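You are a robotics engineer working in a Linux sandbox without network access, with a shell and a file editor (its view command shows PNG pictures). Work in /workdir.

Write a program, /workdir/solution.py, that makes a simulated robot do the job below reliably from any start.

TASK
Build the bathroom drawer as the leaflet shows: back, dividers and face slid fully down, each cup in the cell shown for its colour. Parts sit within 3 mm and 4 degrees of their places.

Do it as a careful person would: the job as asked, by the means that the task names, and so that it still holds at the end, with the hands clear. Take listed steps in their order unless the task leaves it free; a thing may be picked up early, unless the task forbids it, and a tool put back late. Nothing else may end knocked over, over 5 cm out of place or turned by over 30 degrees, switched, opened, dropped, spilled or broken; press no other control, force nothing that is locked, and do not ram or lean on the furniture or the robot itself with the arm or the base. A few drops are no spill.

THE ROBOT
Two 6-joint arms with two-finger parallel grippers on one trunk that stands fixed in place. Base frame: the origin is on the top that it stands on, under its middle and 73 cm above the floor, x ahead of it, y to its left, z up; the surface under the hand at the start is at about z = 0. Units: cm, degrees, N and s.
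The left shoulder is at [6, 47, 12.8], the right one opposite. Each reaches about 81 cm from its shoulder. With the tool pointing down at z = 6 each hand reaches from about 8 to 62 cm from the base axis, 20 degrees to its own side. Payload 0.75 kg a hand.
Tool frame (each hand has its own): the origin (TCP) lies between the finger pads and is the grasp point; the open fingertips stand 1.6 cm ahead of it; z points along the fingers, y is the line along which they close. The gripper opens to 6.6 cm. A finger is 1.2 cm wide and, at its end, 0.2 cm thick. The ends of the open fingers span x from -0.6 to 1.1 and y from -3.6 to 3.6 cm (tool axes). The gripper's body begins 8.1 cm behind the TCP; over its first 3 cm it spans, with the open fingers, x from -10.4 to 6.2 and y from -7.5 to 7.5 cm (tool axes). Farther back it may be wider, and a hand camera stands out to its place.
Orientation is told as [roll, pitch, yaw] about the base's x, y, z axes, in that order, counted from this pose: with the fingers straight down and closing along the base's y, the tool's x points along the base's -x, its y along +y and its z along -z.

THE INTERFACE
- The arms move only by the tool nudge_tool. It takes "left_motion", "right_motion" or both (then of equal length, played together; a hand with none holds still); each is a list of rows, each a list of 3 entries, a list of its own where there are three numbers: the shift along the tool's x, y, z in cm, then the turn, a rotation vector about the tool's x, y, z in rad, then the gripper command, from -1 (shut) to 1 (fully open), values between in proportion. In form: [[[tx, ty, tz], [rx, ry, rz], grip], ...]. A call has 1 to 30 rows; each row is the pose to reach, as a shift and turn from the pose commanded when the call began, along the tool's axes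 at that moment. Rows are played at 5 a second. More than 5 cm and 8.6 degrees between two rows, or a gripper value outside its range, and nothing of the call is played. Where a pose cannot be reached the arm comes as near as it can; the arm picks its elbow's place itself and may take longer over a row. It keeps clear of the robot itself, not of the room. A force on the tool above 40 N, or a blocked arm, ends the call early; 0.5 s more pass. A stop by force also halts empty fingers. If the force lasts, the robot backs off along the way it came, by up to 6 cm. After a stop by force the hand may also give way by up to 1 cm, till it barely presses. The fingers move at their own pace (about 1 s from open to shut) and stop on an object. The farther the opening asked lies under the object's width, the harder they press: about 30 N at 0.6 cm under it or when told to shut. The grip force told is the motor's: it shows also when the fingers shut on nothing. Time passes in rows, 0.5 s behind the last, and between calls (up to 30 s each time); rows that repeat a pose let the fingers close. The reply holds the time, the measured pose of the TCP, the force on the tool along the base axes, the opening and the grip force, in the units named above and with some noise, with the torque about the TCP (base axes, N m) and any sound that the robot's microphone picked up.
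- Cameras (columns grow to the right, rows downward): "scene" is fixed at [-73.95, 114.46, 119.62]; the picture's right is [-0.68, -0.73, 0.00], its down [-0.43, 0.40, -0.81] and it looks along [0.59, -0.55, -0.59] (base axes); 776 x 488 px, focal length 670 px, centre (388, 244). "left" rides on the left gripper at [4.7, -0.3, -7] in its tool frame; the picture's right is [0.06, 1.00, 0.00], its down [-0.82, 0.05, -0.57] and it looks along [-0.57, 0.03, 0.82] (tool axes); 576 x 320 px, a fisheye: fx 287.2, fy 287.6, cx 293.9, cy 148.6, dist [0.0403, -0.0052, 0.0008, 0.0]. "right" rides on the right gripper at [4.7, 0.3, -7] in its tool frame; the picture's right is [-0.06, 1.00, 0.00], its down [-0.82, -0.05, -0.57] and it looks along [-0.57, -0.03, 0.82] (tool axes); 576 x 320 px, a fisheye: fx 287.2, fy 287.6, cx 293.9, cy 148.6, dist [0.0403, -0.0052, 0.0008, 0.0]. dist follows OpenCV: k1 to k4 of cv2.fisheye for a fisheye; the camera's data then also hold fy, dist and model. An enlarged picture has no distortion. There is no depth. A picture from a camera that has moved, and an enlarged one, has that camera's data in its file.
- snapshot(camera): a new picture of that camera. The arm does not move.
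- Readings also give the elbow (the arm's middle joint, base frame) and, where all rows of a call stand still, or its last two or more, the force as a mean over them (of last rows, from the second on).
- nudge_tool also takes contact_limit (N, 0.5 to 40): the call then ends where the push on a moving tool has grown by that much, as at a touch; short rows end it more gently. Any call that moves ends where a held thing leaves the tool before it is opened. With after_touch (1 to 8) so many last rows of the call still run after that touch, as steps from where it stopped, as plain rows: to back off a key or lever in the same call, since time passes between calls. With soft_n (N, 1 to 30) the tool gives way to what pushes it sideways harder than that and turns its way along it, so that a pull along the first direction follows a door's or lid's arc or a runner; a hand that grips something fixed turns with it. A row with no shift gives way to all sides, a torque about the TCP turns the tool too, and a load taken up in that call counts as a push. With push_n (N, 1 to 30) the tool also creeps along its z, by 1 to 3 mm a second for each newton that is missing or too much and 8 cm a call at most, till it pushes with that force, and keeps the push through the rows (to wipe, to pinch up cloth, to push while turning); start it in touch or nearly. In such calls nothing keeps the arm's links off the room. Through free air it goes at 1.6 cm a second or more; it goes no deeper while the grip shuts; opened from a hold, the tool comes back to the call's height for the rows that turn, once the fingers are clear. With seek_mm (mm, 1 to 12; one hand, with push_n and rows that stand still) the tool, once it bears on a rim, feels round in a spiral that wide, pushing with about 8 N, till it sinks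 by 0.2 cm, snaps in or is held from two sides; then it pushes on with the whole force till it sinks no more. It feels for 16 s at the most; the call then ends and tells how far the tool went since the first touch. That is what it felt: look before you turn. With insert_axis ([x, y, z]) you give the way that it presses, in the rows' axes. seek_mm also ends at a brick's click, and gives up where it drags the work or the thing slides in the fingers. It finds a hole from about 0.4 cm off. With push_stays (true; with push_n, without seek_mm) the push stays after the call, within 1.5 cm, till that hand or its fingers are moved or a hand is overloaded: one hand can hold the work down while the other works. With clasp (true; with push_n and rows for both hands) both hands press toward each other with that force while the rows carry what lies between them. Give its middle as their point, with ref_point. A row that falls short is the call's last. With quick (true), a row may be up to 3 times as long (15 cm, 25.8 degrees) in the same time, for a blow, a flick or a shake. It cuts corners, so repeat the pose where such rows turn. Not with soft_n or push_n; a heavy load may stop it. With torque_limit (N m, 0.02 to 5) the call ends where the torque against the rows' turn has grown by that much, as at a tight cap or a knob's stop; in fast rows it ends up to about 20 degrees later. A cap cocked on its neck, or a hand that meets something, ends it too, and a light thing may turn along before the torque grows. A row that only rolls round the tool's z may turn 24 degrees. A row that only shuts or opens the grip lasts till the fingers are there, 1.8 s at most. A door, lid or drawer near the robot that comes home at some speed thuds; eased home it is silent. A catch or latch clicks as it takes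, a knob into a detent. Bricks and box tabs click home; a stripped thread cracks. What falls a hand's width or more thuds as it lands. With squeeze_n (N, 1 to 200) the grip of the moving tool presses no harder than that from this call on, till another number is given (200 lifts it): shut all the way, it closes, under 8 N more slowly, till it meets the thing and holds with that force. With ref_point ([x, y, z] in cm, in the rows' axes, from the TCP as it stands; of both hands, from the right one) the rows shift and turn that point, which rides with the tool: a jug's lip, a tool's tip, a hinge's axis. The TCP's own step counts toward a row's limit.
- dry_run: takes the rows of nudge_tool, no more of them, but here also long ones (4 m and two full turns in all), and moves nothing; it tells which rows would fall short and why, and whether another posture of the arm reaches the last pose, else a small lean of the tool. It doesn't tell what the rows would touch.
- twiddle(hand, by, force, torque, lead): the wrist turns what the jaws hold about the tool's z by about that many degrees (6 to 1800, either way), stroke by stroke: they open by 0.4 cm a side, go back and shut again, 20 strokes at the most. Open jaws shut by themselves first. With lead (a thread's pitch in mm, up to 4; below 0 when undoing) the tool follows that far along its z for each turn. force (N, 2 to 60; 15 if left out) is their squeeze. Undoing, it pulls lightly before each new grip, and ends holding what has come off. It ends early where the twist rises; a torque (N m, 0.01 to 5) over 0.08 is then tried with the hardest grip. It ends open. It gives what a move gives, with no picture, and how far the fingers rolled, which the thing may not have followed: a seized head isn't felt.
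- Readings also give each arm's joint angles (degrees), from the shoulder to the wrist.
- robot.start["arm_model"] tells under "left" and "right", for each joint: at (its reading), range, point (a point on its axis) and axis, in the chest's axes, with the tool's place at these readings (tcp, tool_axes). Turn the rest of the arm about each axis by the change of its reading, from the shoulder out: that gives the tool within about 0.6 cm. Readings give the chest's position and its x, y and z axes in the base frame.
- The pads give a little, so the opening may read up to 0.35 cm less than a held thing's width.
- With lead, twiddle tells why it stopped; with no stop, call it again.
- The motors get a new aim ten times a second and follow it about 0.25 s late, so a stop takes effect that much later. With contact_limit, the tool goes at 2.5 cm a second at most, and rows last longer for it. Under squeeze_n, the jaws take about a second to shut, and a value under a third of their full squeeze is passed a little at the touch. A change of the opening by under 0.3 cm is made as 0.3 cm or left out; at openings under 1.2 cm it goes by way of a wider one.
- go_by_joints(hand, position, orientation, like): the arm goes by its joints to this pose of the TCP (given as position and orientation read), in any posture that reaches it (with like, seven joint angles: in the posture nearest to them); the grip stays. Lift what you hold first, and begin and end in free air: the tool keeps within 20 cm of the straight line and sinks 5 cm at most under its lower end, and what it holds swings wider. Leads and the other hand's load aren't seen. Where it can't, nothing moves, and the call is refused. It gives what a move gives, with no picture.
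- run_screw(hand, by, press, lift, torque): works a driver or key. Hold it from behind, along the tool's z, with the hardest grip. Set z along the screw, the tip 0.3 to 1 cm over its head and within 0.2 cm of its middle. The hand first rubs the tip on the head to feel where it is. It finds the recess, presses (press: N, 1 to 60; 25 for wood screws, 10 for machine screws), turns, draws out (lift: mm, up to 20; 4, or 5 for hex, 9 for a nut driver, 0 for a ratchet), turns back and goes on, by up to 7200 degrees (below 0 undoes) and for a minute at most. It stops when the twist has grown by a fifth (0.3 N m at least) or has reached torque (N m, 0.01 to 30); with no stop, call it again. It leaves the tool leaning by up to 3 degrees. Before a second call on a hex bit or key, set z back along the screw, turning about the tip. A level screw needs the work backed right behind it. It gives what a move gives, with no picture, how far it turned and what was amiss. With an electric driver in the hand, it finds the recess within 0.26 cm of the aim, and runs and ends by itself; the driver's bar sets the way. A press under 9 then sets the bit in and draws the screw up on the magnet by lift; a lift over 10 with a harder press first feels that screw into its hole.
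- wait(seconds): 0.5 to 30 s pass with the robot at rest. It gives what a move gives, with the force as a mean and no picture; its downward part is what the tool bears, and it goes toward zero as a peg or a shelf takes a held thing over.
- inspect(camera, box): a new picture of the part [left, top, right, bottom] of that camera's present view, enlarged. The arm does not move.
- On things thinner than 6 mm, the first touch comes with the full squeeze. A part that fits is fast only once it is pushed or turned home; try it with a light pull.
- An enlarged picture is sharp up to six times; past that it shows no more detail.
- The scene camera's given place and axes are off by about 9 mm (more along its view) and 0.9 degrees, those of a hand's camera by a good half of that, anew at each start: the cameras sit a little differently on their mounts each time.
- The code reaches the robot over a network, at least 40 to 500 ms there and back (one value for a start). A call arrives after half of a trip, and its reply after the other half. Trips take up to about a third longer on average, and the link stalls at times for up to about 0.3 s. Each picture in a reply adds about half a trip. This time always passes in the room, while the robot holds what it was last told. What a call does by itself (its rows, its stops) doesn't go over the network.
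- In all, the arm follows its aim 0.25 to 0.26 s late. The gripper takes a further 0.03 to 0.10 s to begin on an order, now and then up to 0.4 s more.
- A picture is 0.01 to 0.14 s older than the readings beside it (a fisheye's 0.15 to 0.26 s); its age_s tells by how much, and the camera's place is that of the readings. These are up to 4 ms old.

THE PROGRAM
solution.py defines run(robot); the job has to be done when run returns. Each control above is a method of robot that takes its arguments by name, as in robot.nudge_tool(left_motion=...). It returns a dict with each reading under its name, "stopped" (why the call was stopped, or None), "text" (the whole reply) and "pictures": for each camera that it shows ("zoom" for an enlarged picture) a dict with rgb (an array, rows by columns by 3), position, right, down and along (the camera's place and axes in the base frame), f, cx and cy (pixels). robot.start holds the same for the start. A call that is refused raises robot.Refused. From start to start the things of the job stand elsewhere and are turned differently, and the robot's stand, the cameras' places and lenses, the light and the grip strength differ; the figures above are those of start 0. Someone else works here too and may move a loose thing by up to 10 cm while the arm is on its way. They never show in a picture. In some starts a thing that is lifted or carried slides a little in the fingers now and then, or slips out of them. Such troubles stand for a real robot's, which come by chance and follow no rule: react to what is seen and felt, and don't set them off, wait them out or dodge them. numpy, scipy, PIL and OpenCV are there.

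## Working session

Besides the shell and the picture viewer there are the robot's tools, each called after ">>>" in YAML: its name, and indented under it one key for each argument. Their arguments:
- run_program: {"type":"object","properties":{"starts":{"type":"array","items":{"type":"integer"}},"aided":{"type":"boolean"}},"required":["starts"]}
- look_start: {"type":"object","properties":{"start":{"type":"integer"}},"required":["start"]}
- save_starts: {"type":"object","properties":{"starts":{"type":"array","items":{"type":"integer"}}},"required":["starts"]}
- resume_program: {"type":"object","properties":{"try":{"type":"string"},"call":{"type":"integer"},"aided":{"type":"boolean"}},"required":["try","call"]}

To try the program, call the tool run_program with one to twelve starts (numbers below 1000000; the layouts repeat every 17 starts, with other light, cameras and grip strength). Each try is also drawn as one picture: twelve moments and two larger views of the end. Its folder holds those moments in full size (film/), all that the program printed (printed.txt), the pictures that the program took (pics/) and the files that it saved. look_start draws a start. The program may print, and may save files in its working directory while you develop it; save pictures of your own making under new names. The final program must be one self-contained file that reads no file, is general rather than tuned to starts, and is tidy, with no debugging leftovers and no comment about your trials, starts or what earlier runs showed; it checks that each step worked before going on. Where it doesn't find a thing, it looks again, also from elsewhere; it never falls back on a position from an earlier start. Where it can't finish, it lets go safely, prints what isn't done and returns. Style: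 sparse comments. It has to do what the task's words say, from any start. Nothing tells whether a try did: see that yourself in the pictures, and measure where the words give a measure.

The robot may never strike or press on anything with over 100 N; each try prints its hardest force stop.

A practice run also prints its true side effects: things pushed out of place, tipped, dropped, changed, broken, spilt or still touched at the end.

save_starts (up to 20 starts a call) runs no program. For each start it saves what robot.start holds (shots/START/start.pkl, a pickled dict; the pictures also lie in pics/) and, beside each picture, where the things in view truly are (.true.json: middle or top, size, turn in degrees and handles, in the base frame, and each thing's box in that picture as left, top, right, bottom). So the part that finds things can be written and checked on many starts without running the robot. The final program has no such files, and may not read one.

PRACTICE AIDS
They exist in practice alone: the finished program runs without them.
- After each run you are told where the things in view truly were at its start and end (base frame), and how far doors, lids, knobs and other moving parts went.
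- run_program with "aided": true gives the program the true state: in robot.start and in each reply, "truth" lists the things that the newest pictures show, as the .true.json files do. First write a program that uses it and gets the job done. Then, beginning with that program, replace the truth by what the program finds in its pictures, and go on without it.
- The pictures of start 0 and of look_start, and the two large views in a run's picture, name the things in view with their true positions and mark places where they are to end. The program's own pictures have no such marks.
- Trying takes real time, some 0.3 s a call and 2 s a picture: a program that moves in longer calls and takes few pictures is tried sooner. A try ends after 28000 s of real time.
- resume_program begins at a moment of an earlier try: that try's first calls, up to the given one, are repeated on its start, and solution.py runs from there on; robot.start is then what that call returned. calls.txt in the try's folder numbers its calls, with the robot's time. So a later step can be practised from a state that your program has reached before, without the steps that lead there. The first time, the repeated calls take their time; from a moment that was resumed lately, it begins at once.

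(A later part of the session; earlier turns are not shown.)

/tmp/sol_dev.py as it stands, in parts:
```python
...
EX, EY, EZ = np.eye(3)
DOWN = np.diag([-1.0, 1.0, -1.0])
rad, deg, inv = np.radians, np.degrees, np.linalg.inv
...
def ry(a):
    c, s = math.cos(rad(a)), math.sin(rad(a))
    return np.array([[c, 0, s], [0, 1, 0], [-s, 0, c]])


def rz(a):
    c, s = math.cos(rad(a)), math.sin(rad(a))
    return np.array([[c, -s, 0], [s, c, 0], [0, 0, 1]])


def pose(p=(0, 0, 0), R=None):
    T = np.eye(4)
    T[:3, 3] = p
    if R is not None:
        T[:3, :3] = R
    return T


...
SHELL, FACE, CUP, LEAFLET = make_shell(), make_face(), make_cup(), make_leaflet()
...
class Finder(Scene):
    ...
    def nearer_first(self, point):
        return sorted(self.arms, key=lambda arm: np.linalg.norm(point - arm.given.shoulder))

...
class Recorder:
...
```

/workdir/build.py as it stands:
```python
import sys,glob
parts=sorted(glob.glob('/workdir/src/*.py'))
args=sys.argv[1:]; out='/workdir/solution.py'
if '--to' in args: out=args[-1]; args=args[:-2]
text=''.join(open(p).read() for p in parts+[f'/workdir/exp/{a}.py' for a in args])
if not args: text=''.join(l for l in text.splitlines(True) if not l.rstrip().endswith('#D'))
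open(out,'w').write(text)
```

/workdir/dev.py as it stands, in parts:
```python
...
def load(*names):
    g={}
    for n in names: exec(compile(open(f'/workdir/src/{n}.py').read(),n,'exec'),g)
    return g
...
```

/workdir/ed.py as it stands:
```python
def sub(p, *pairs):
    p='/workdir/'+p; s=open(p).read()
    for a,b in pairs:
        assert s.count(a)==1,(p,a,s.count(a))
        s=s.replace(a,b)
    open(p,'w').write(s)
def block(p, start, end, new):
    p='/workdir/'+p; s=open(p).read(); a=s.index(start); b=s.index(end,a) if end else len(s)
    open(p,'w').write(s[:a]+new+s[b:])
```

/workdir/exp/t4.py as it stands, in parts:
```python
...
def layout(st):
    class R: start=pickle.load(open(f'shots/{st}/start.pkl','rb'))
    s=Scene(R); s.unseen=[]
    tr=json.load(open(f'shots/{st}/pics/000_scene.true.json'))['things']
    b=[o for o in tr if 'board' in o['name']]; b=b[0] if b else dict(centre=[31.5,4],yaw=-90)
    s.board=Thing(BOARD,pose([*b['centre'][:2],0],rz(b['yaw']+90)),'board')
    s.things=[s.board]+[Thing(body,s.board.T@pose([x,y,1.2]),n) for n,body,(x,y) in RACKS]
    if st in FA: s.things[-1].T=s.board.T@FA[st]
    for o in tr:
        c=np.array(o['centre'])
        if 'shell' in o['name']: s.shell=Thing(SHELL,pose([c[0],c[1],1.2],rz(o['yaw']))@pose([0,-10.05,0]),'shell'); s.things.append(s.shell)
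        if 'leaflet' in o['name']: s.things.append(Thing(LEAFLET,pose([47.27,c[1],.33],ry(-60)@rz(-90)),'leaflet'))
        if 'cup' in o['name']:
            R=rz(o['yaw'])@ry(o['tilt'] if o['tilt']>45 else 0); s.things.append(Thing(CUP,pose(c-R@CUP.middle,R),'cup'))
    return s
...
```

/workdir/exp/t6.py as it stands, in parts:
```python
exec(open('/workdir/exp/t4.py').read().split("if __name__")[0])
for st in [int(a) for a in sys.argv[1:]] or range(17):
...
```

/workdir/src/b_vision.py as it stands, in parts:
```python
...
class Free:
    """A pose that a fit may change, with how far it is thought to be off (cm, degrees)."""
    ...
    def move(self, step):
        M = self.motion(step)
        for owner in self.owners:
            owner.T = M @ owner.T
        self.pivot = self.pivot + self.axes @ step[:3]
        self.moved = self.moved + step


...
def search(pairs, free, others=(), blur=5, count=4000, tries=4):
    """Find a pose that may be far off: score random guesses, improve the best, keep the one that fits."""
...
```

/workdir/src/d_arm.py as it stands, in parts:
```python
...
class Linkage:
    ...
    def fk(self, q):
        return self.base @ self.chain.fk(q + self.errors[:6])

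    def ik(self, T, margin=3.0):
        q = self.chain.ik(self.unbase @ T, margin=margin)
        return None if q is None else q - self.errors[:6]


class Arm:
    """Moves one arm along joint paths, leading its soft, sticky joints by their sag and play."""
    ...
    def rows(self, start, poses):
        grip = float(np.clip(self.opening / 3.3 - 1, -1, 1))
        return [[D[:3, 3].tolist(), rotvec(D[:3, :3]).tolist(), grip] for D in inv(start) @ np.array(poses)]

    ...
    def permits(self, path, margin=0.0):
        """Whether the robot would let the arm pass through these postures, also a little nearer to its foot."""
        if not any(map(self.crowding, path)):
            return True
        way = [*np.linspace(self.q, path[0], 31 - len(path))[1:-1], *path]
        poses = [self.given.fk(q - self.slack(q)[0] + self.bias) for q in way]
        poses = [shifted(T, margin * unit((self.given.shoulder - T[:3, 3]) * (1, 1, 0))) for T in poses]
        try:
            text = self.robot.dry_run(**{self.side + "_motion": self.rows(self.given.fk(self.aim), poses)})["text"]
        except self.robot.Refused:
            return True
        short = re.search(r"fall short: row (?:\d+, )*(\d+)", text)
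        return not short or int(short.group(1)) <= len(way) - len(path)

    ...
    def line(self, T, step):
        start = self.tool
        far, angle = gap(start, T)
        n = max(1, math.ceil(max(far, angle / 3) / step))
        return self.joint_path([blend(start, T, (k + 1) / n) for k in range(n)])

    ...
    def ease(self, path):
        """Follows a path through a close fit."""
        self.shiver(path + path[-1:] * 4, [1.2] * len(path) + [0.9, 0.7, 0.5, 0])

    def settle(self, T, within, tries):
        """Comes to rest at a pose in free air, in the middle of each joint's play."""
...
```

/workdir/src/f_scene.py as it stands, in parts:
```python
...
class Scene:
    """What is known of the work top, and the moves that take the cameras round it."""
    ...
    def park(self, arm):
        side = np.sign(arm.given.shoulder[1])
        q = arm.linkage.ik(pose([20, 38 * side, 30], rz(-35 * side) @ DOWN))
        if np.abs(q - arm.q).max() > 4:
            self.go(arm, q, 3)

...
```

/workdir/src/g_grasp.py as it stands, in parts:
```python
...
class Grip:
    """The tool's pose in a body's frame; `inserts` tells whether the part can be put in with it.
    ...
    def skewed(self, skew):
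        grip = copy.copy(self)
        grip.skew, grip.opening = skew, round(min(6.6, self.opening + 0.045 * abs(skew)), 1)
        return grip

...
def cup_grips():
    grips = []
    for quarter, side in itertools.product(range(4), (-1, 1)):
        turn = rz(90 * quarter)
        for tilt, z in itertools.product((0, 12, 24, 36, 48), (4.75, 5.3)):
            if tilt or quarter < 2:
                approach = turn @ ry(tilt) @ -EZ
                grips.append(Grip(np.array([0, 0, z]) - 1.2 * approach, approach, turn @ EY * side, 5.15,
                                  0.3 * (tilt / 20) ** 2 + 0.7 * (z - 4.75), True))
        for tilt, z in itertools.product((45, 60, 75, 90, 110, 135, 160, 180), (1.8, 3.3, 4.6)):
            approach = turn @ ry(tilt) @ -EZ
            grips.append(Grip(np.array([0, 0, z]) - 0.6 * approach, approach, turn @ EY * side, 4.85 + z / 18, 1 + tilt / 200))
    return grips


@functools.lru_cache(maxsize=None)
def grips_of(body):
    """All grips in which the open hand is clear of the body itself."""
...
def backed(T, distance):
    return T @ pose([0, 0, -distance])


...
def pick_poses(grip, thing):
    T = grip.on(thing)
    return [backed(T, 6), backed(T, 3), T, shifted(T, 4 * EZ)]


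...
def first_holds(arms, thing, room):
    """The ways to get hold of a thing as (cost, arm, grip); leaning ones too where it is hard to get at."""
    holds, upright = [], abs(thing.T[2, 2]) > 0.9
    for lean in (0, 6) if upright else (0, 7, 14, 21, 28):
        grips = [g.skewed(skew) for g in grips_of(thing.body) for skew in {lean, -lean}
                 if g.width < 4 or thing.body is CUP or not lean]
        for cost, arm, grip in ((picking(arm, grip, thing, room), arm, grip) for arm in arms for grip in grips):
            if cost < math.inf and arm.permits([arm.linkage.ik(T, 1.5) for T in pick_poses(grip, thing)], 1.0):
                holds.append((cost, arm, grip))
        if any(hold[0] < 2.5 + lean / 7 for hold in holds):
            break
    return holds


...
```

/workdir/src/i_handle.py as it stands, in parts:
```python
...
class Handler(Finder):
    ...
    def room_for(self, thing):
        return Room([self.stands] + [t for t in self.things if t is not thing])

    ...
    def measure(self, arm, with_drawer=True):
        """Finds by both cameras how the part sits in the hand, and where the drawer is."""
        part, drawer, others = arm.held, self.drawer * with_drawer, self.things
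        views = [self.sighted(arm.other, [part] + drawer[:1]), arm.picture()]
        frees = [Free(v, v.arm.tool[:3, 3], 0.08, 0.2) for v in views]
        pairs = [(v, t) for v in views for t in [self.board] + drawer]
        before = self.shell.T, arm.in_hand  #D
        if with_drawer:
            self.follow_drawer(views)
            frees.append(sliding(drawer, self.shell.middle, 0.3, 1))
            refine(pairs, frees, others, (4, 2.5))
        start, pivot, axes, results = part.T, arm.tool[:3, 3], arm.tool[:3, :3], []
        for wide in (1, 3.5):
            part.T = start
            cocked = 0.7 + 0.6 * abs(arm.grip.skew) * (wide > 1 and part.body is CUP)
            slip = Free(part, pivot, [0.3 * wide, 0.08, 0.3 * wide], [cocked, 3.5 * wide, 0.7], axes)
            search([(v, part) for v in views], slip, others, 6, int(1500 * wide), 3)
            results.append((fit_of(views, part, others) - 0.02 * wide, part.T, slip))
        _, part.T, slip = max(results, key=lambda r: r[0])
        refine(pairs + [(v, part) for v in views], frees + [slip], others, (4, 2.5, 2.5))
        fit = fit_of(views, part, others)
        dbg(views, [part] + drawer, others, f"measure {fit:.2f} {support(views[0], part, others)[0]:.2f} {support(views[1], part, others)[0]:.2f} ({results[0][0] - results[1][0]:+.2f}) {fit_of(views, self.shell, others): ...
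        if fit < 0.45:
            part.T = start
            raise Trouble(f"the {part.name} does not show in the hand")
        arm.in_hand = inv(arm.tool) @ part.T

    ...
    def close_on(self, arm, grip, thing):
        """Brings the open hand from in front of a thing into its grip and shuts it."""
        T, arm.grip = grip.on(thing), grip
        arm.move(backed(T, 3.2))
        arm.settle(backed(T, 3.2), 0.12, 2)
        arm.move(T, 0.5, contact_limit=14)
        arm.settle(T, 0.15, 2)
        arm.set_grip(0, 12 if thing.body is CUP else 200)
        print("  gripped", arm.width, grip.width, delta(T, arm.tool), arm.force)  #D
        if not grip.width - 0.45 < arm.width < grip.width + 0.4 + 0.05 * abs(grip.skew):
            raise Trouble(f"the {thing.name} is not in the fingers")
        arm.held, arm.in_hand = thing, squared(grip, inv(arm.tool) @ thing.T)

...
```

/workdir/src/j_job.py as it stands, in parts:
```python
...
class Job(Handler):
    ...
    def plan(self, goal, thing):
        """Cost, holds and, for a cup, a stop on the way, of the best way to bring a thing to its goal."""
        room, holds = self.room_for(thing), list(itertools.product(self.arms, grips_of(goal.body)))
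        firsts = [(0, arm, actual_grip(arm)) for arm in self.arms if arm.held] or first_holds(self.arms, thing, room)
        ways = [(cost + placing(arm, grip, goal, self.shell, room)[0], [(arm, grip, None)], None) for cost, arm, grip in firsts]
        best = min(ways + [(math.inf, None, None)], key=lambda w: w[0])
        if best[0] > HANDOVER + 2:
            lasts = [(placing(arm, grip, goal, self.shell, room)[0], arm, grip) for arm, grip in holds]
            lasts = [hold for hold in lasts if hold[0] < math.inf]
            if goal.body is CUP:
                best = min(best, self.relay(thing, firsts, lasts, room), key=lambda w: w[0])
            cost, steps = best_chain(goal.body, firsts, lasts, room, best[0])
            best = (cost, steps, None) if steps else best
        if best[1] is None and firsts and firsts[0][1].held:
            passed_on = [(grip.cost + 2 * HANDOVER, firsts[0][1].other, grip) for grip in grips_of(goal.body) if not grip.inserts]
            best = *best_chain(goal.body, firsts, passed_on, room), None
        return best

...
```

>>> resume_program:
  try: "018_start37"
  call: 514

```text
start 37: the program ran to its end; ended at 1561 s after 2089 calls; force stops 0; side effects: none; picture: runs/020_start37/film.png
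truly, at the start (base frame, cm): drawer shell middle [25.5, -2.8, 4.7], turned 164.0 degrees; drawer back middle [31.5, -34.8, 4.4], turned 0.0 degrees; long divider middle [31.5, -26.0, 3.5], turned 0.0 degrees; long divider middle [31.5, -30.3, 3.5], turned 0.0 degrees; short divider middle [33.5, 13.0, 3.5], turned 0.0 degrees; short divider middle [33.5, 17.0, 3.5], turned 0.0 degrees; short divider middle [33.5, 21.0, 3.5], turned 0.0 degrees; square cup middle [17.3, 17.0, 4.3], turned -6.0 degrees; square cup middle [18.4, 38.9, 2.5], turned -18.0 degrees; square cup middle [42.9, 28.5, 4.3], turned -90.0 degrees; square cup middle [27.7, 28.5, 4.3], turned -90.0 degrees; bathroom drawer face middle [34.5, -44.4, 6.0], turned 0.0 degrees; leaflet middle [56.8, 32.0, 13.3], turned -90.0 degrees; drawer kit board middle [31.5, -6.0, 1.4], turned -90.0 degrees
truly, at the end (base frame, cm): drawer shell middle [25.5, -2.7, 4.7], turned 164.0 degrees; drawer back middle [23.0, -11.5, 5.0], turned 164.0 degrees; long divider middle [24.7, -5.5, 4.1], turned 164.0 degrees; long divider middle [26.3, 0.3, 4.1], turned -16.0 degrees; short divider middle [25.5, -2.6, 4.1], turned -106.0 degrees; short divider middle [31.3, -4.3, 4.1], turned -106.0 degrees; short divider middle [19.7, -0.9, 4.1], turned -106.0 degrees; square cup middle [34.2, -5.0, 4.9], turned 162.0 degrees; square cup middle [18.4, 38.9, 2.5], turned -18.0 degrees; square cup middle [16.9, 0.0, 4.9], turned 166.0 degrees; square cup middle [24.4, 4.0, 4.9], turned 163.0 degrees; bathroom drawer face middle [34.5, -44.3, 6.0], turned 0.0 degrees; leaflet middle [56.8, 32.0, 13.3], turned -90.0 degrees
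TROUBLE no way was found to bring the white cup to its place | TROUBLE no way was found to bring the white cup to its place | TROUBLE no way was found to bring the white cup to its place | TROUBLE no way was found to bring the white cup to its place | TROUBLE no way was found to bring the white cup to its place | Not done: white cup, face (no way was found to bring the white cup to its place) | calls 2089 pics 12 t 1560.6 real 623 cpu 70
```

```bash
cd /workdir && python - <<'E'
import pickle,re
s,log,_=pickle.load(open('runs/020_start37/rec.pkl','rb'))
n=0
for k,(name,kw,r) in enumerate(log[:185]):
    if name=='dry_run':
        t=r['text'] if isinstance(r,dict) else str(r)
        m=re.search(r"fall short: row (?:\d+, )*(\d+)", t)
        if not m or int(m.group(1))<=25: print(k,len(kw['left_motion']),t[:200])
    else: print(k,name)
import collections
print(collections.Counter(re.search(r'\(row \d+: ([^;]*)',r['text']).group(1)+str(re.search(r'\(row (\d+)',r['text']).group(1)) for name,kw,r in log[:180] if name=='dry_run' and 'short' in r['text']))
E
head -20 runs/020_start37/log.txt
```

```text
170 nudge_tool
171 nudge_tool
172 wait
173 inspect
174 wait
Counter({'joint 6 at its end (1 is at the shoulder)18': 70, "the arm would meet the robot's body27": 39, "the arm would meet the robot's body26": 31, "the arm would meet the robot's body28": 10, 'joint 6 at its end (1 is at the shoulder)17': 9, "the arm would meet the robot's body25": 6, 'joint 6 at its end (1 is at the shoulder)19': 6, "the arm would meet the robot's body24": 2, "the arm would meet the robot's body23": 1, "the arm would meet the robot's body21": 1})
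== call 514 t=0 white cup
  #1 refit cup 0.90 0.61 0.40 0.47 0.43 0.41
  cup white -0.05 [19.  38.8  2.6]
  TROUBLE no way was found to bring the white cup to its place
== call 688 t=1320.1 again
  #2 refit cup 0.80 0.52 0.59 0.42 0.62 0.42
  cup white -0.03 [18.9 38.8  2.5]
  TROUBLE no way was found to bring the white cup to its place
== call 870 t=1341.6 again
  #3 refit cup 0.81 0.56 0.60 0.42 0.36 0.38
  cup white -0.05 [18.9 38.8  2.5]
  TROUBLE no way was found to bring the white cup to its place
== call 1036 t=1361.2 again
  #4 refit cup 0.92 0.56 0.47 0.41 0.44 0.41
  cup white -0.06 [18.9 38.9  2.6]
  TROUBLE no way was found to bring the white cup to its place
== call 1199 t=1384.0 again
  #5 refit cup 0.98 0.46 0.46 0.49 0.45 0.50
  cup white -0.06 [18.9 38.9  2.6]
  TROUBLE no way was found to bring the white cup to its place
```

```bash
cd /workdir && python - <<'E'
from ed import *
sub('src/d_arm.py',
("""        way = [*np.linspace(self.q, path[0], 31 - len(path))[1:-1], *path]
""","""        way = np.array([*np.linspace(self.q, path[0], 31 - len(path))[1:-1], *path])
        way[:, 5] = np.clip(way[:, 5], self.q[5] - 172, self.q[5] + 172)  # a dry run follows half a turn at most
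"""))
sub('src/j_job.py',
("""        room, holds = self.room_for(thing), list(itertools.product(self.arms, grips_of(goal.body)))
""","""        nearer = self.nearer_first(thing.middle)[0]
        if not nearer.held and np.linalg.norm(thing.middle - nearer.given.shoulder) < 25:
            self.park(nearer)
        room, holds = self.room_for(thing), list(itertools.product(self.arms, grips_of(goal.body)))
"""))
sub('exp/t4.py',("s=Scene(R); s.unseen=[]","s=Scene(R); s.unseen=[]; Arm.permits=lambda a,p,m=0: max(map(a.crowding,p))<3.5; Scene.park=lambda s,a: None"))
E
python build.py harness
```

```text
(no output)
```

>>> resume_program:
  try: "018_start37"
  call: 514

```text
start 37: the program ran to its end; ended at 1646 s after 2582 calls; force stops 0; side effects: none; picture: runs/021_start37/film.png
truly, at the start (base frame, cm): drawer shell middle [25.5, -2.8, 4.7], turned 164.0 degrees; drawer back middle [31.5, -34.8, 4.4], turned 0.0 degrees; long divider middle [31.5, -26.0, 3.5], turned 0.0 degrees; long divider middle [31.5, -30.3, 3.5], turned 0.0 degrees; short divider middle [33.5, 13.0, 3.5], turned 0.0 degrees; short divider middle [33.5, 17.0, 3.5], turned 0.0 degrees; short divider middle [33.5, 21.0, 3.5], turned 0.0 degrees; square cup middle [17.3, 17.0, 4.3], turned -6.0 degrees; square cup middle [18.4, 38.9, 2.5], turned -18.0 degrees; square cup middle [42.9, 28.5, 4.3], turned -90.0 degrees; square cup middle [27.7, 28.5, 4.3], turned -90.0 degrees; bathroom drawer face middle [34.5, -44.4, 6.0], turned 0.0 degrees; leaflet middle [56.8, 32.0, 13.3], turned -90.0 degrees; drawer kit board middle [31.5, -6.0, 1.4], turned -90.0 degrees
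truly, at the end (base frame, cm): drawer shell middle [25.5, -2.7, 4.7], turned 164.0 degrees; drawer back middle [23.0, -11.5, 5.0], turned 164.0 degrees; long divider middle [24.7, -5.5, 4.1], turned 164.0 degrees; long divider middle [26.3, 0.3, 4.1], turned -16.0 degrees; short divider middle [25.5, -2.6, 4.1], turned -106.0 degrees; short divider middle [31.3, -4.3, 4.1], turned -106.0 degrees; short divider middle [19.7, -0.9, 4.1], turned -106.0 degrees; square cup middle [34.2, -5.0, 4.9], turned 162.0 degrees; square cup middle [18.4, 38.9, 2.5], turned -18.0 degrees; square cup middle [16.9, 0.0, 4.9], turned 166.0 degrees; square cup middle [24.4, 4.0, 4.9], turned 163.0 degrees; bathroom drawer face middle [34.5, -44.3, 6.0], turned 0.0 degrees; leaflet middle [56.8, 32.0, 13.3], turned -90.0 degrees
TROUBLE no way was found to bring the white cup to its place | TROUBLE no way was found to bring the white cup to its place | TROUBLE no way was found to bring the white cup to its place | TROUBLE no way was found to bring the white cup to its place | TROUBLE no way was found to bring the white cup to its place | Not done: white cup, face (no way was found to bring the white cup to its place) | calls 2582 pics 12 t 1646.3 real 638 cpu 83
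```

```bash
cd /workdir && python - <<'E'
import pickle,re,collections
s,log,_=pickle.load(open('runs/021_start37/rec.pkl','rb'))
print([ (k,name) for k,(name,kw,r) in enumerate(log[:420]) if name!='dry_run'])
for a,b in ((0,170),(175,345)):
  print(collections.Counter((re.search(r'\(row \d+: ([^;]*)',r['text']).group(1)[:22]+str(re.search(r'\(row (\d+)',r['text']).group(1)) if 'short' in r['text'] else 'ok') for name,kw,r in log[a:b] if name=='dry_run'))
for name,kw,r in log[:170]:
    if name=='dry_run' and 'joint' in r['text']: print(r['text']); break
print(s['left_joint angles'])
for name,kw,r in log[:200]:
    if name=='nudge_tool': print(r['left_joint angles'])
E
head -8 runs/021_start37/log.txt
```

```text
[(0, 'nudge_tool'), (171, 'nudge_tool'), (172, 'nudge_tool'), (173, 'wait'), (174, 'inspect'), (175, 'wait'), (176, 'nudge_tool'), (353, 'nudge_tool'), (354, 'wait'), (355, 'inspect'), (356, 'wait'), (357, 'nudge_tool')]
Counter({'the arm would meet the27': 71, 'the arm would meet the26': 33, 'the arm would meet the28': 27, 'the arm would meet the25': 20, 'the arm would meet the24': 12, 'the arm would meet the23': 6})
Counter({'the arm would meet the27': 75, 'the arm would meet the26': 31, 'the arm would meet the28': 24, 'the arm would meet the25': 21, 'the arm would meet the24': 11, 'the arm would meet the23': 6})
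[76.4, 27.1, 0.0, 71.8, -1.0, 82.8, -119.6]
[33.3, -34.3, 0.0, 106.7, -1.4, 109.4, -1.3]
[33.2, -34.7, 0.0, 107.2, -1.4, 109.2, -1.1]
[10.7, 17.6, 0.0, 112.6, 11.2, 103.7, -50.6]
[33.8, -34.4, 0.0, 107.1, -1.2, 109.3, -0.5]
== call 514 t=0 white cup
  #1 refit cup 0.89 0.61 0.37 0.45 0.44 0.40
  cup white -0.05 [19.  38.8  2.6]
  TROUBLE no way was found to bring the white cup to its place
== call 689 t=1323.3 again
  #2 refit cup 0.80 0.52 0.59 0.44 0.62 0.42
  cup white -0.03 [18.9 38.8  2.5]
  TROUBLE no way was found to bring the white cup to its place
```

```bash
cd /workdir && cat > exp/dry3.py <<'E'

def run(robot):
    global REC
    REC=Recorder(robot)
    job=Job(REC); arm=job.left; job.unseen=[]; job.park(arm); res=[]; S=arm.given.shoulder*(1,1,0)
    for az,z,lean,roll,op in itertools.product((-33,0,-70),(2.5,5,9,14),(0,20,40),(0,45,90,135,170),(6.6,0)):
        if op==0 and (az!=-33): continue
        R=rz(az)@ry(lean)@DOWN@rz(roll)
        rs=np.linspace(25,6,25); qs=[arm.given.ik(pose(S+rz(az)@[r,0,z],R),margin=0) for r in rs]
        keep=[k for k,q in enumerate(qs) if q is not None]
        if len(keep)<3: continue
        qs=[qs[k] for k in keep]; rs=rs[keep]
        way=[*np.linspace(arm.aim,qs[0],7)[1:-1],*qs]; arm.opening=op
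        try: t=robot.dry_run(left_motion=arm.rows(arm.given.fk(arm.aim),[arm.given.fk(q) for q in way]))['text']
        except robot.Refused as e: t='REF'+str(e)
        res.append(((az,z,lean,roll,op),rs,way,t))
    pickle.dump(res,open('dry3.pkl','wb'))
E
python build.py harness dry3
```

```text
(no output)
```

>>> run_program:
  starts: [0]

```text
start 0: the program ran to its end; ended at 26 s after 242 calls; force stops 0; side effects: none; picture: runs/022_start0/film.png
truly, at the start (base frame, cm): drawer shell middle [26.2, 1.2, 4.7], turned 80.0 degrees; drawer back middle [31.5, -24.8, 4.4], turned 0.0 degrees; long divider middle [31.5, -16.0, 3.5], turned 0.0 degrees; long divider middle [31.5, -20.3, 3.5], turned 0.0 degrees; short divider middle [33.5, 23.0, 3.5], turned 0.0 degrees; short divider middle [33.5, 27.0, 3.5], turned 0.0 degrees; short divider middle [33.5, 31.0, 3.5], turned 0.0 degrees; square cup middle [24.0, 44.5, 4.0], turned 149.0 degrees; square cup middle [11.2, 20.2, 2.5], turned -177.0 degrees; square cup middle [36.0, 40.3, 4.3], turned -154.0 degrees; square cup middle [17.7, 27.6, 4.3], turned -13.0 degrees; bathroom drawer face middle [27.2, -40.0, 2.3], turned -26.0 degrees; drawer kit board middle [31.5, 4.0, 1.4], turned -90.0 degrees; leaflet middle [56.8, 42.0, 13.3], turned -90.0 degrees
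truly, at the end (base frame, cm): drawer shell middle [26.2, 1.2, 4.7], turned 80.0 degrees; drawer back middle [31.5, -24.8, 4.4], turned 0.0 degrees; long divider middle [31.5, -16.0, 3.5], turned 0.0 degrees; long divider middle [31.5, -20.3, 3.5], turned 0.0 degrees; short divider middle [33.5, 23.0, 3.5], turned 0.0 degrees; short divider middle [33.5, 27.0, 3.5], turned 0.0 degrees; short divider middle [33.5, 31.0, 3.5], turned 0.0 degrees; square cup middle [24.0, 44.5, 4.0], turned 149.0 degrees; square cup middle [11.2, 20.2, 2.5], turned -177.0 degrees; square cup middle [36.0, 40.3, 4.3], turned -154.0 degrees; square cup middle [17.7, 27.6, 4.3], turned -13.0 degrees; bathroom drawer face middle [27.2, -40.0, 2.3], turned -26.0 degrees; drawer kit board middle [31.5, 4.0, 1.4], turned -90.0 degrees; leaflet middle [56.8, 42.0, 13.3], turned -90.0 degrees
```

```bash
cd /workdir && python - <<'E'
import pickle,re,collections
res=pickle.load(open('runs/022_start0/dry3.pkl','rb'))
T=collections.defaultdict(list)
for (az,z,lean,roll,op),rs,way,t in res:
    m=re.search(r'\(row (\d+): ([^;]*); short by ([\d.]+) cm and ([\d.]+)',t)
    if not m: s=f'<{rs[-1]:.1f}'
    else:
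        k=int(m.group(1))-6; s=(f'{rs[k]:.1f}' if k>=0 else 'lead')+('' if 'body' in m.group(2) else '?')
    T[(az,z,lean,op)].append(f'{s:>6}')
for k,v in T.items(): print(k,' '.join(v))
E
```

```text
(-33, 2.5, 0, 6.6)   13.1   17.1   17.1   17.1   14.7
(-33, 2.5, 0, 0)   13.1   17.1   17.1   17.1   14.7
(-33, 2.5, 20, 6.6)   11.5   14.7   15.5   14.7   11.5
(-33, 2.5, 20, 0)   11.5   14.7   15.5   14.7   11.5
(-33, 2.5, 40, 6.6)   10.8   14.7   14.7   13.1   11.5
(-33, 2.5, 40, 0)   10.8   14.7   14.7   13.1   11.5
(-33, 5, 0, 6.6)   11.5   16.3   16.3   16.3   13.1
(-33, 5, 0, 0)   11.5   16.3   16.3   16.3   13.1
(-33, 5, 20, 6.6)   11.5   14.7   15.5   13.9   11.5
(-33, 5, 20, 0)   11.5   14.7   15.5   13.9   11.5
(-33, 5, 40, 6.6)   12.3   14.7   14.7   13.9   12.3
(-33, 5, 40, 0)   12.3   14.7   14.7   13.9   12.3
(-33, 9, 0, 6.6)   11.5   14.7   14.7   13.9   11.5
(-33, 9, 0, 0)   11.5   14.7   14.7   13.9   11.5
(-33, 9, 20, 6.6)   11.5   13.9   11.5   13.9   11.5
(-33, 9, 20, 0)   11.5   13.9   11.5   13.9   11.5
(-33, 9, 40, 6.6)   12.3   10.0   10.0   10.0   11.5
(-33, 9, 40, 0)   12.3   10.0   10.0   10.0   11.5
(-33, 14, 0, 6.6)   <6.0   <6.0    6.8    6.0   <6.0
(-33, 14, 0, 0)   <6.0   <6.0    6.8    6.0   <6.0
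(-33, 14, 20, 6.6)   <6.0   <6.0    6.0    6.0   <6.0
(-33, 14, 20, 0)   <6.0   <6.0    6.0    6.0   <6.0
(-33, 14, 40, 6.6)   <6.0   <6.0    6.0   <6.0   <6.0
(-33, 14, 40, 0)   <6.0   <6.0    6.0   <6.0   <6.0
(0, 2.5, 0, 6.6)   13.1   16.3   16.3   16.3   14.7
(0, 2.5, 20, 6.6)   11.5   14.7   14.7   14.7   11.5
(0, 2.5, 40, 6.6)   11.5   13.9   13.9   13.1   11.5
(0, 5, 0, 6.6)   12.3   15.5   16.3   16.3   13.1
(0, 5, 20, 6.6)   12.3   13.9   14.7   13.9   11.5
(0, 5, 40, 6.6)   12.3   13.9   13.9   13.9   12.3
(0, 9, 0, 6.6)   11.5   13.9   14.7   13.9   11.5
(0, 9, 20, 6.6)   11.5   13.1   13.9   13.9   11.5
(0, 9, 40, 6.6)   12.3   10.0    9.2   10.0   12.3
(0, 14, 0, 6.6)   <6.0    6.0    6.8    6.0   <6.0
(0, 14, 20, 6.6)   <6.0   <6.0    6.0    6.0   <6.0
(0, 14, 40, 6.6)   <6.0   <6.0    6.0   <6.0   <6.0
(-70, 2.5, 0, 6.6)   13.1   15.5   16.3   16.3  25.0?
(-70, 2.5, 20, 6.6)   11.5   13.9   14.7   14.7  25.0?
(-70, 2.5, 40, 6.6)   10.8   13.1   13.9   13.1  25.0?
(-70, 5, 0, 6.6)   12.3   15.5   16.3   15.5  25.0?
(-70, 5, 20, 6.6)   11.5   13.1   13.9   13.9  25.0?
(-70, 5, 40, 6.6)   12.3   13.1   13.9   13.1  25.0?
(-70, 9, 0, 6.6)   11.5   13.1   13.9   13.1  25.0?
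(-70, 9, 20, 6.6)   11.5   13.1   13.1   13.1  25.0?
(-70, 9, 40, 6.6)   12.3   10.0   10.0    9.2  25.0?
(-70, 14, 0, 6.6)   <6.0    6.0    6.0    6.0  25.0?
(-70, 14, 20, 6.6)   <6.0    6.0    6.0    6.0  25.0?
(-70, 14, 40, 6.6)   <6.0   <6.0    6.0   <6.0  25.0?
```

```bash
cd /workdir && python - <<'E'
from ed import *
sub('src/g_grasp.py',
("""    holds, upright = [], abs(thing.T[2, 2]) > 0.9
    for lean in (0, 6) if upright else (0, 7, 14, 21, 28):
        grips = [g.skewed(skew) for g in grips_of(thing.body) for skew in {lean, -lean}
                 if g.width < 4 or thing.body is CUP or not lean]
""","""    holds = []
    for lean in (0, 6) if abs(thing.T[2, 2]) > 0.9 else (0, 7, 14, 21):
        grips = [g.skewed(skew) for g in grips_of(thing.body) for skew in {lean, -lean} if g.width < 4 or not lean]
"""),
("        if any(hold[0] < 2.5 + lean / 7 for hold in holds):","        if any(hold[0] < 2.5 for hold in holds):"),
("pick_poses(grip, thing)], 1.0)","pick_poses(grip, thing)], 0.8)"),
("""4.85 + z / 18, 1 + tilt / 200))
""","""4.85 + z / 18, 1 + tilt / 200))
        for tilt in (0, 20, -20, 35, -35):
            approach = turn @ rz(tilt) @ EX
            point = 3.1 * EZ - (2.47 / math.cos(rad(tilt)) - 0.3) * approach
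            grips.append(Grip(point, approach, EZ * side, 6.2, 5 + abs(tilt) / 50))
"""))
sub('src/i_handle.py',
("""            cocked = 0.7 + 0.6 * abs(arm.grip.skew) * (wide > 1 and part.body is CUP)
            slip = Free(part, pivot, [0.3 * wide, 0.08, 0.3 * wide], [cocked, 3.5 * wide, 0.7], axes)
""","""            slip = Free(part, pivot, [0.3 * wide, 0.08, 0.3 * wide], [0.7, 3.5 * wide, 0.7], axes)
"""),
("""        arm.move(T, 0.5, contact_limit=14)
""","""        if grip.opening - grip.width < 0.6:
            arm.settle(backed(T, 2.4), 0.06, 3)
            arm.ease(arm.line(T, 0.15))
        else:
            arm.move(T, 0.5, contact_limit=14)
"""))
E
python build.py harness
```

```text
(no output)
```

>>> resume_program:
  try: "018_start37"
  call: 514

```text
start 37: the program ran to its end; ended at 1679 s after 177 calls; force stops 0; side effects: none; picture: runs/023_start37/film.png
truly, at the start (base frame, cm): drawer shell middle [25.5, -2.8, 4.7], turned 164.0 degrees; drawer back middle [31.5, -34.8, 4.4], turned 0.0 degrees; long divider middle [31.5, -26.0, 3.5], turned 0.0 degrees; long divider middle [31.5, -30.3, 3.5], turned 0.0 degrees; short divider middle [33.5, 13.0, 3.5], turned 0.0 degrees; short divider middle [33.5, 17.0, 3.5], turned 0.0 degrees; short divider middle [33.5, 21.0, 3.5], turned 0.0 degrees; square cup middle [17.3, 17.0, 4.3], turned -6.0 degrees; square cup middle [18.4, 38.9, 2.5], turned -18.0 degrees; square cup middle [42.9, 28.5, 4.3], turned -90.0 degrees; square cup middle [27.7, 28.5, 4.3], turned -90.0 degrees; bathroom drawer face middle [34.5, -44.4, 6.0], turned 0.0 degrees; leaflet middle [56.8, 32.0, 13.3], turned -90.0 degrees; drawer kit board middle [31.5, -6.0, 1.4], turned -90.0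 degrees
truly, at the end (base frame, cm): drawer shell middle [25.5, -2.7, 4.7], turned 164.0 degrees; drawer back middle [23.0, -11.5, 5.0], turned 164.0 degrees; long divider middle [24.7, -5.5, 4.1], turned 164.0 degrees; long divider middle [26.3, 0.3, 4.1], turned -16.0 degrees; short divider middle [25.5, -2.6, 4.1], turned -106.0 degrees; short divider middle [31.3, -4.3, 4.1], turned -106.0 degrees; short divider middle [19.7, -0.9, 4.1], turned -106.0 degrees; square cup middle [34.2, -5.0, 4.9], turned 163.0 degrees; square cup middle [26.9, -9.1, 4.9], turned -16.0 degrees; square cup middle [16.9, 0.0, 4.9], turned 166.0 degrees; square cup middle [24.4, 4.0, 4.9], turned 163.0 degrees; bathroom drawer face middle [28.9, 8.9, 6.0], turned 164.0 degrees; leaflet middle [56.8, 32.0, 13.3], turned -90.0 degrees
Not done:  | calls 177 pics 32 t 1679.4 real 495 cpu 76
```

```bash
cd /workdir && grep -v settle runs/023_start37/log.txt | cut -c1-190 | head -32; grep -h "GATE" runs/018_start35/log.txt | head -12; grep -n "TROUBLE" runs/018_start{35,39,47,38,46,62,36}/log.txt | cut -c1-130
```

```text
== call 514 t=0 white cup
  #1 refit cup 0.89 0.61 0.38 0.44 0.44 0.35
  cup white -0.05 [19.  38.8  2.6]
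white cup 12.7 [('left', [-2.2, 0.0, 3.1], 90), ('right', [0.2, 0.0, 5.9], 12)] 
  #2 refit cup 0.72
  gripped 5.97 6.2 [0.5 -0.0 0.4mm 0.1 0.1 -0.1d] [-1.   0.1  0.8]
  #3 measure 0.86 0.86 0.87 (+0.05) 0.60 shell [0.0 0.0 -0.0mm 0.0 0.0 -0.0d] slid [-0.7 -1.2 0.2mm -0.1 0.1 0.1d]
  gripped 5.1 5.15 [-0.0 -0.9 -0.2mm 0.1 -0.2 0.0d] [ 0.1  0.7 -0.8]
  #4 measure 0.85 0.86 0.83 (+0.05) 0.74 shell [0.3 0.4 0.0mm 0.0 0.0 -0.0d] slid [-1.9 0.3 -1.6mm -0.3 0.1 -0.0d] at [10.8 7.8 90.7mm 0.2 0.3 0.3d]
  #5 measure 0.83 0.84 0.82 (+0.05) 0.74 shell [0.1 0.1 -0.0mm 0.0 0.0 0.1d] slid [-0.3 -0.0 0.2mm 0.1 -0.0 0.0d] at [-0.3 -0.3 47.9mm -0.1 0.0 -0.1d]
  #6 measure 0.80 0.80 0.81 (+0.05) 0.73 shell [-0.0 -0.0 -0.0mm 0.0 0.0 -0.0d] slid [0.1 0.1 -0.2mm -0.3 0.1 -0.1d] at [0.2 0.5 37.6mm 0.4 0.3 -0.1d]
  GATE 4.5 0 3.73 3.8 [-1.8 -0.4 -1.4]
  #7 measure 0.80 0.76 0.81 (+0.05) 0.77 shell [-0.0 -0.1 -0.0mm 0.0 0.0 0.0d] slid [0.1 0.0 -0.1mm 0.2 0.2 0.1d] at [1.3 -0.2 7.8mm -0.3 0.1 -0.0d]
  DOWN 0 0.6 0.16 0.2 [0.4 2.1 0.1]
  #8 seated 0.64 -0.08 [0.2 -0.1 -1.2mm 0.7 0.2 0.2d]
== call 607 t=1457.3 face
  #9 refit face 0.92 0.72
face 10.7 [('right', [-4.0, -0.8, 9.0], 36), ('left', [2.0, -0.8, 9.0], 36)] 
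  #10 refit face 0.84
  gripped 1.56 1.6 [-0.2 -1.0 -0.5mm 0.3 -0.1 0.4d] [-0.7 -1.4  1.1]
  #11 measure 0.76 0.83 0.62 (+0.05) 0.70 shell [0.0 -0.0 0.0mm 0.0 0.0 0.0d] slid [0.5 0.1 1.9mm 0.3 -0.3 -0.1d]
  #12 measure 0.75 0.82 0.61 (+0.05) 0.71 shell [0.0 -0.0 0.0mm 0.0 0.0 0.0d] slid [0.3 0.2 0.3mm 0.0 0.0 0.0d]
  gripped 1.56 1.6 [-0.5 0.8 -0.3mm -0.2 -0.1 0.2d] [-1.   1.4 -1. ]
  #13 measure 0.84 0.82 0.89 (+0.05) 0.75 shell [-0.1 -0.3 -0.0mm -0.0 0.0 -0.1d] slid [1.3 -0.8 -0.3mm 0.1 -0.1 -0.1d] at [0.4 -11.7 94.0mm -0.2 -0.3 0.4d]
  #14 measure 0.85 0.84 0.89 (+0.05) 0.72 shell [-0.1 -0.1 -0.0mm -0.0 0.0 0.0d] slid [-0.2 -0.3 0.2mm 0.0 -0.1 0.0d] at [1.0 -0.5 55.3mm -0.1 -0.3 0.2d]
  #15 measure 0.81 0.81 0.81 (+0.05) 0.73 shell [0.0 -0.0 0.0mm -0.0 0.0 -0.0d] slid [-0.1 0.1 0.0mm -0.1 -0.0 0.0d] at [1.1 -0.1 55.9mm 0.1 -0.3 0.1d]
  #16 measure 0.85 0.82 0.90 (+0.05) 0.72 shell [-0.1 -0.1 0.0mm -0.0 0.0 -0.0d] slid [0.1 -0.1 0.3mm 0.1 -0.0 0.0d] at [-0.7 0.2 40.7mm 0.1 0.2 0.0d]
  GATE 5.4 0 4.02 4.12 [-0.3 -1.7 -3.3]
  #17 measure 0.85 0.82 0.89 (+0.05) 0.74 shell [0.3 0.3 -0.0mm 0.0 0.0 -0.0d] slid [-0.4 0.0 -0.5mm -0.1 -0.7 0.0d] at [0.2 -0.1 2.0mm 0.2 -0.6 0.1d]
  DOWN 0 0 0.05 0.35 [ 0.9 -0.1 -4.4]
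  #18 seated 0.90 0.16 [-0.3 0.1 1.4mm -0.1 -0.0 -0.1d]
== call 682 t=1638.3 last look
  GATE 6.4 0 5.76 5.79 [ 0.7 -0.6 -0.5]
  GATE 5.8 0 4.97 5.01 [ 1.1 -0.7 -1.4]
  GATE 6.4 0 5.81 5.9 [-1.  0. -2.]
  GATE 5.8 0 5.15 5.15 [ 0.4  0.  -0.2]
  GATE 6.4 0 5.48 6.41 [1.3 1.8 1.7]
  GATE 6.4 1 5.49 6.41 [-0.1  0.8  2.7]
  GATE 6.4 2 6.28 6.33 [0.1 0.6 2.6]
  GATE 6.4 3 6.25 6.27 [-1.3 -3.6 -0.9]
  GATE 6.4 0 5.72 5.77 [0.6 2.1 0.8]
  GATE 5.8 0 5.07 5.14 [-0.3 -1.2 -0.6]
  GATE 6.4 0 5.63 5.69 [ 0.3 -0.9 -0.4]
  GATE 2.2 0 1.51 1.52 [-0.3 -0.3  0. ]
runs/018_start35/log.txt:48:  TROUBLE no free way for the right arm
runs/018_start35/log.txt:87:  TROUBLE the long divider keeps catching
runs/018_start39/log.txt:24:  TROUBLE no free way for the right arm
runs/018_start39/log.txt:54:  TROUBLE no free way for the right arm
runs/018_start47/log.txt:84:  TROUBLE the long divider keeps catching
runs/018_start38/log.txt:140:  TROUBLE the short divider keeps catching
runs/018_start46/log.txt:101:  TROUBLE the short divider keeps catching
runs/018_start46/log.txt:182:  TROUBLE the left arm was stopped: it fell short
runs/018_start46/log.txt:190:  TROUBLE the left arm was stopped: it fell short
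runs/018_start46/log.txt:264:  TROUBLE the cup does not slide down
runs/018_start62/log.txt:145:  TROUBLE the cup does not show in the hand
runs/018_start62/log.txt:155:  TROUBLE the cup does not show in the hand
runs/018_start36/log.txt:130:  TROUBLE the left arm was stopped: stopped in row 15 (left hand): the held thing left the tool; the 
runs/018_start36/log.txt:148:  TROUBLE the short divider cannot be put in as it is held
```

```bash
cd /workdir && f(){ sed -n "$2p" runs/018_start$1/log.txt | grep -v settle | sed -E 's/ \([-+][0-9.]+\)//; s/shell \[[^]]*\] //; s/measure //' | cut -c1-150; echo; }; f 35 60,100; f 47 62,92
```

```text
  DOWN 0 0 -0.0 0.44 [-0.3  1.  -0.1]
  #24 seated 0.82 0.05 [0.4 0.3 0.1mm 0.9 -0.1 -0.2d]
== call 203 t=674.6 long divider
  #25 refit long divider 0.81 0.65
long divider 0.6 [('right', [-1.6, 0.0, 3.6], 0)] 
  #26 refit long divider 0.80
  gripped 0.51 0.6 [0.1 1.3 -1.2mm -0.2 -0.1 0.0d] [ 0.2 -0.3  0. ]
  #27 0.78 0.78 0.76 0.69 slid [-0.3 -1.3 -0.7mm -1.1 -0.2 -0.1d] at [-0.3 1.3 89.6mm -1.1 0.3 -0.0d]
  #28 0.72 0.70 0.81 0.67 slid [0.7 -0.6 0.4mm -0.4 -0.2 0.0d] at [0.3 0.4 66.7mm -0.4 0.1 -0.0d]
  #29 0.71 0.70 0.76 0.68 slid [0.0 -0.1 0.0mm -0.4 -2.2 0.4d] at [0.1 0.6 59.5mm -0.1 2.2 -0.6d]
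  GATE 6.4 0 5.48 6.41 [1.3 1.8 1.7]
  #30 0.72 0.70 0.78 0.67 slid [0.7 -0.0 -0.2mm -0.2 -0.4 -0.4d] at [0.0 0.5 66.1mm -0.3 0.5 0.4d]
  #31 0.71 0.70 0.72 0.68 slid [-0.2 -0.1 -0.3mm -0.4 -2.2 0.4d] at [-0.2 0.0 59.5mm -0.1 2.2 -0.5d]
  GATE 6.4 1 5.49 6.41 [-0.1  0.8  2.7]
  #32 0.70 0.69 0.71 0.66 slid [0.7 0.0 0.4mm -0.9 -0.4 -0.4d] at [1.7 -1.1 65.8mm -1.0 0.5 0.2d]
  #33 0.73 0.70 0.79 0.65 slid [-0.3 0.0 0.5mm -0.4 0.1 -0.1d] at [-0.2 -1.2 67.4mm -0.5 -0.1 0.1d]
  #34 0.74 0.70 0.81 0.67 slid [0.0 0.0 -0.2mm -0.1 -0.0 0.2d] at [0.3 0.9 63.0mm 0.5 -0.1 -0.1d]
  GATE 6.4 2 6.28 6.33 [0.1 0.6 2.6]
  #35 0.72 0.70 0.78 0.66 slid [-0.2 0.0 0.4mm 0.1 0.0 -0.2d] at [-0.6 -0.2 67.9mm -0.0 0.0 0.1d]
  #36 0.71 0.69 0.76 0.68 slid [-0.0 -0.1 -0.5mm -0.0 0.0 0.2d] at [-0.3 -0.7 62.6mm 0.2 0.1 -0.3d]
  GATE 6.4 3 6.25 6.27 [-1.3 -3.6 -0.9]
  #37 0.71 0.68 0.78 0.66 slid [0.3 0.1 -0.2mm 0.2 -0.3 -0.2d] at [-0.5 -0.5 69.5mm 0.1 0.3 0.2d]
  TROUBLE the long divider keeps catching
== call 278 t=861.7 again
long divider 0.2 [('right', [-1.7, -0.2, 3.7], 7)] 
  #38 0.75 0.75 0.76 0.72 slid [-0.3 0.0 -0.2mm 2.1 0.2 0.1d] at [0.0 1.0 90.2mm 2.2 -0.2 -0.1d]
  #39 0.85 0.88 0.73 0.71 slid [0.0 0.0 -0.8mm 0.9 -0.1 0.1d] at [-0.3 0.5 67.5mm 0.7 0.1 0.1d]
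  #40 0.84 0.87 0.74 0.70 slid [-0.0 -0.0 -0.2mm -0.2 -0.0 -0.1d] at [0.4 -0.0 57.4mm -0.2 -0.1 0.0d]
  GATE 6.4 0 5.72 5.77 [0.6 2.1 0.8]
  #41 0.83 0.88 0.67 0.69 slid [-0.2 -0.2 -0.7mm 0.2 -0.2 0.1d] at [0.1 0.4 51.0mm 0.1 0.2 -0.1d]
  GATE 5.8 0 5.07 5.14 [-0.3 -1.2 -0.6]
  #42 0.83 0.89 0.71 0.68 slid [0.3 -0.1 0.2mm 0.4 0.1 0.0d] at [0.2 0.7 2.3mm 0.5 -0.1 -0.0d]
  DOWN 0 0 0.21 0.25 [ 0.9  2.  -0.3]
  #43 seated 0.86 0.06 [0.5 0.3 0.2mm 0.2 -0.2 0.0d]
== call 313 t=948.0 short divider

  #29 0.85 0.89 0.71 0.67 slid [-0.1 0.1 0.0mm 0.1 0.1 0.1d] at [-0.5 0.1 64.7mm 0.1 -0.1 -0.0d]
  #30 0.84 0.88 0.71 0.67 slid [0.3 0.1 0.4mm 0.0 -0.2 0.0d] at [0.6 0.8 62.3mm 0.4 0.2 -0.1d]
  #31 0.85 0.88 0.74 0.68 slid [-0.2 -0.0 -0.4mm -0.1 0.7 -0.1d] at [0.8 -0.2 61.4mm -0.3 -0.8 -0.0d]
  GATE 6.4 1 5.96 6.32 [ 0.3 -2.4 -0.6]
  #32 0.84 0.87 0.70 0.67 slid [-0.1 -0.1 -0.1mm -0.0 0.0 0.1d] at [-1.8 -0.7 70.8mm -0.4 -0.0 -0.5d]
  #33 0.84 0.87 0.72 0.67 slid [0.0 -0.0 0.3mm 0.0 -0.0 0.0d] at [0.0 -0.8 67.4mm -0.1 -0.0 -0.2d]
  #34 0.84 0.87 0.73 0.67 slid [-0.4 0.2 -0.1mm 0.0 1.4 -0.0d] at [1.4 -0.2 58.6mm 0.1 -1.5 0.0d]
  GATE 6.4 2 5.55 6.18 [ 1.9  4.9 -0.1]
  #35 0.85 0.89 0.71 0.67 slid [0.1 0.0 0.2mm -0.3 0.1 -0.1d] at [0.6 0.3 69.5mm -0.4 -0.2 0.1d]
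  #36 0.84 0.88 0.70 0.67 slid [-0.5 -0.3 -0.1mm 0.2 0.0 0.2d] at [-0.4 0.9 62.5mm 0.3 0.1 0.1d]
  #37 0.82 0.87 0.68 0.67 slid [0.5 0.1 0.1mm 0.1 0.0 0.0d] at [0.7 0.2 65.5mm 0.3 0.0 0.0d]
  #38 0.84 0.87 0.71 0.69 slid [-0.6 -0.1 -0.0mm -0.1 2.1 -0.1d] at [1.2 -0.5 59.6mm -0.2 -2.2 -0.1d]
  GATE 6.4 3 5.49 6.44 [ 0.2  3.7 -0.9]
  #39 0.83 0.86 0.73 0.68 slid [-0.1 0.0 -0.0mm -0.2 0.2 -0.2d] at [-0.2 -0.8 73.1mm -0.7 -0.1 0.0d]
  TROUBLE the long divider keeps catching
== call 276 t=736.4 again
long divider 2.4 [('right', [-1.7, 0.1, 3.6], 41)] 
  #40 0.76 0.78 0.67 0.71 slid [0.1 -0.3 -0.2mm 0.1 -0.1 0.1d] at [0.5 0.5 96.1mm -0.7 0.0 -0.3d]
  #41 0.78 0.82 0.65 0.67 slid [-0.0 -0.1 0.4mm -0.0 -0.0 -0.0d] at [0.0 0.2 69.2mm -0.1 0.0 -0.1d]
```

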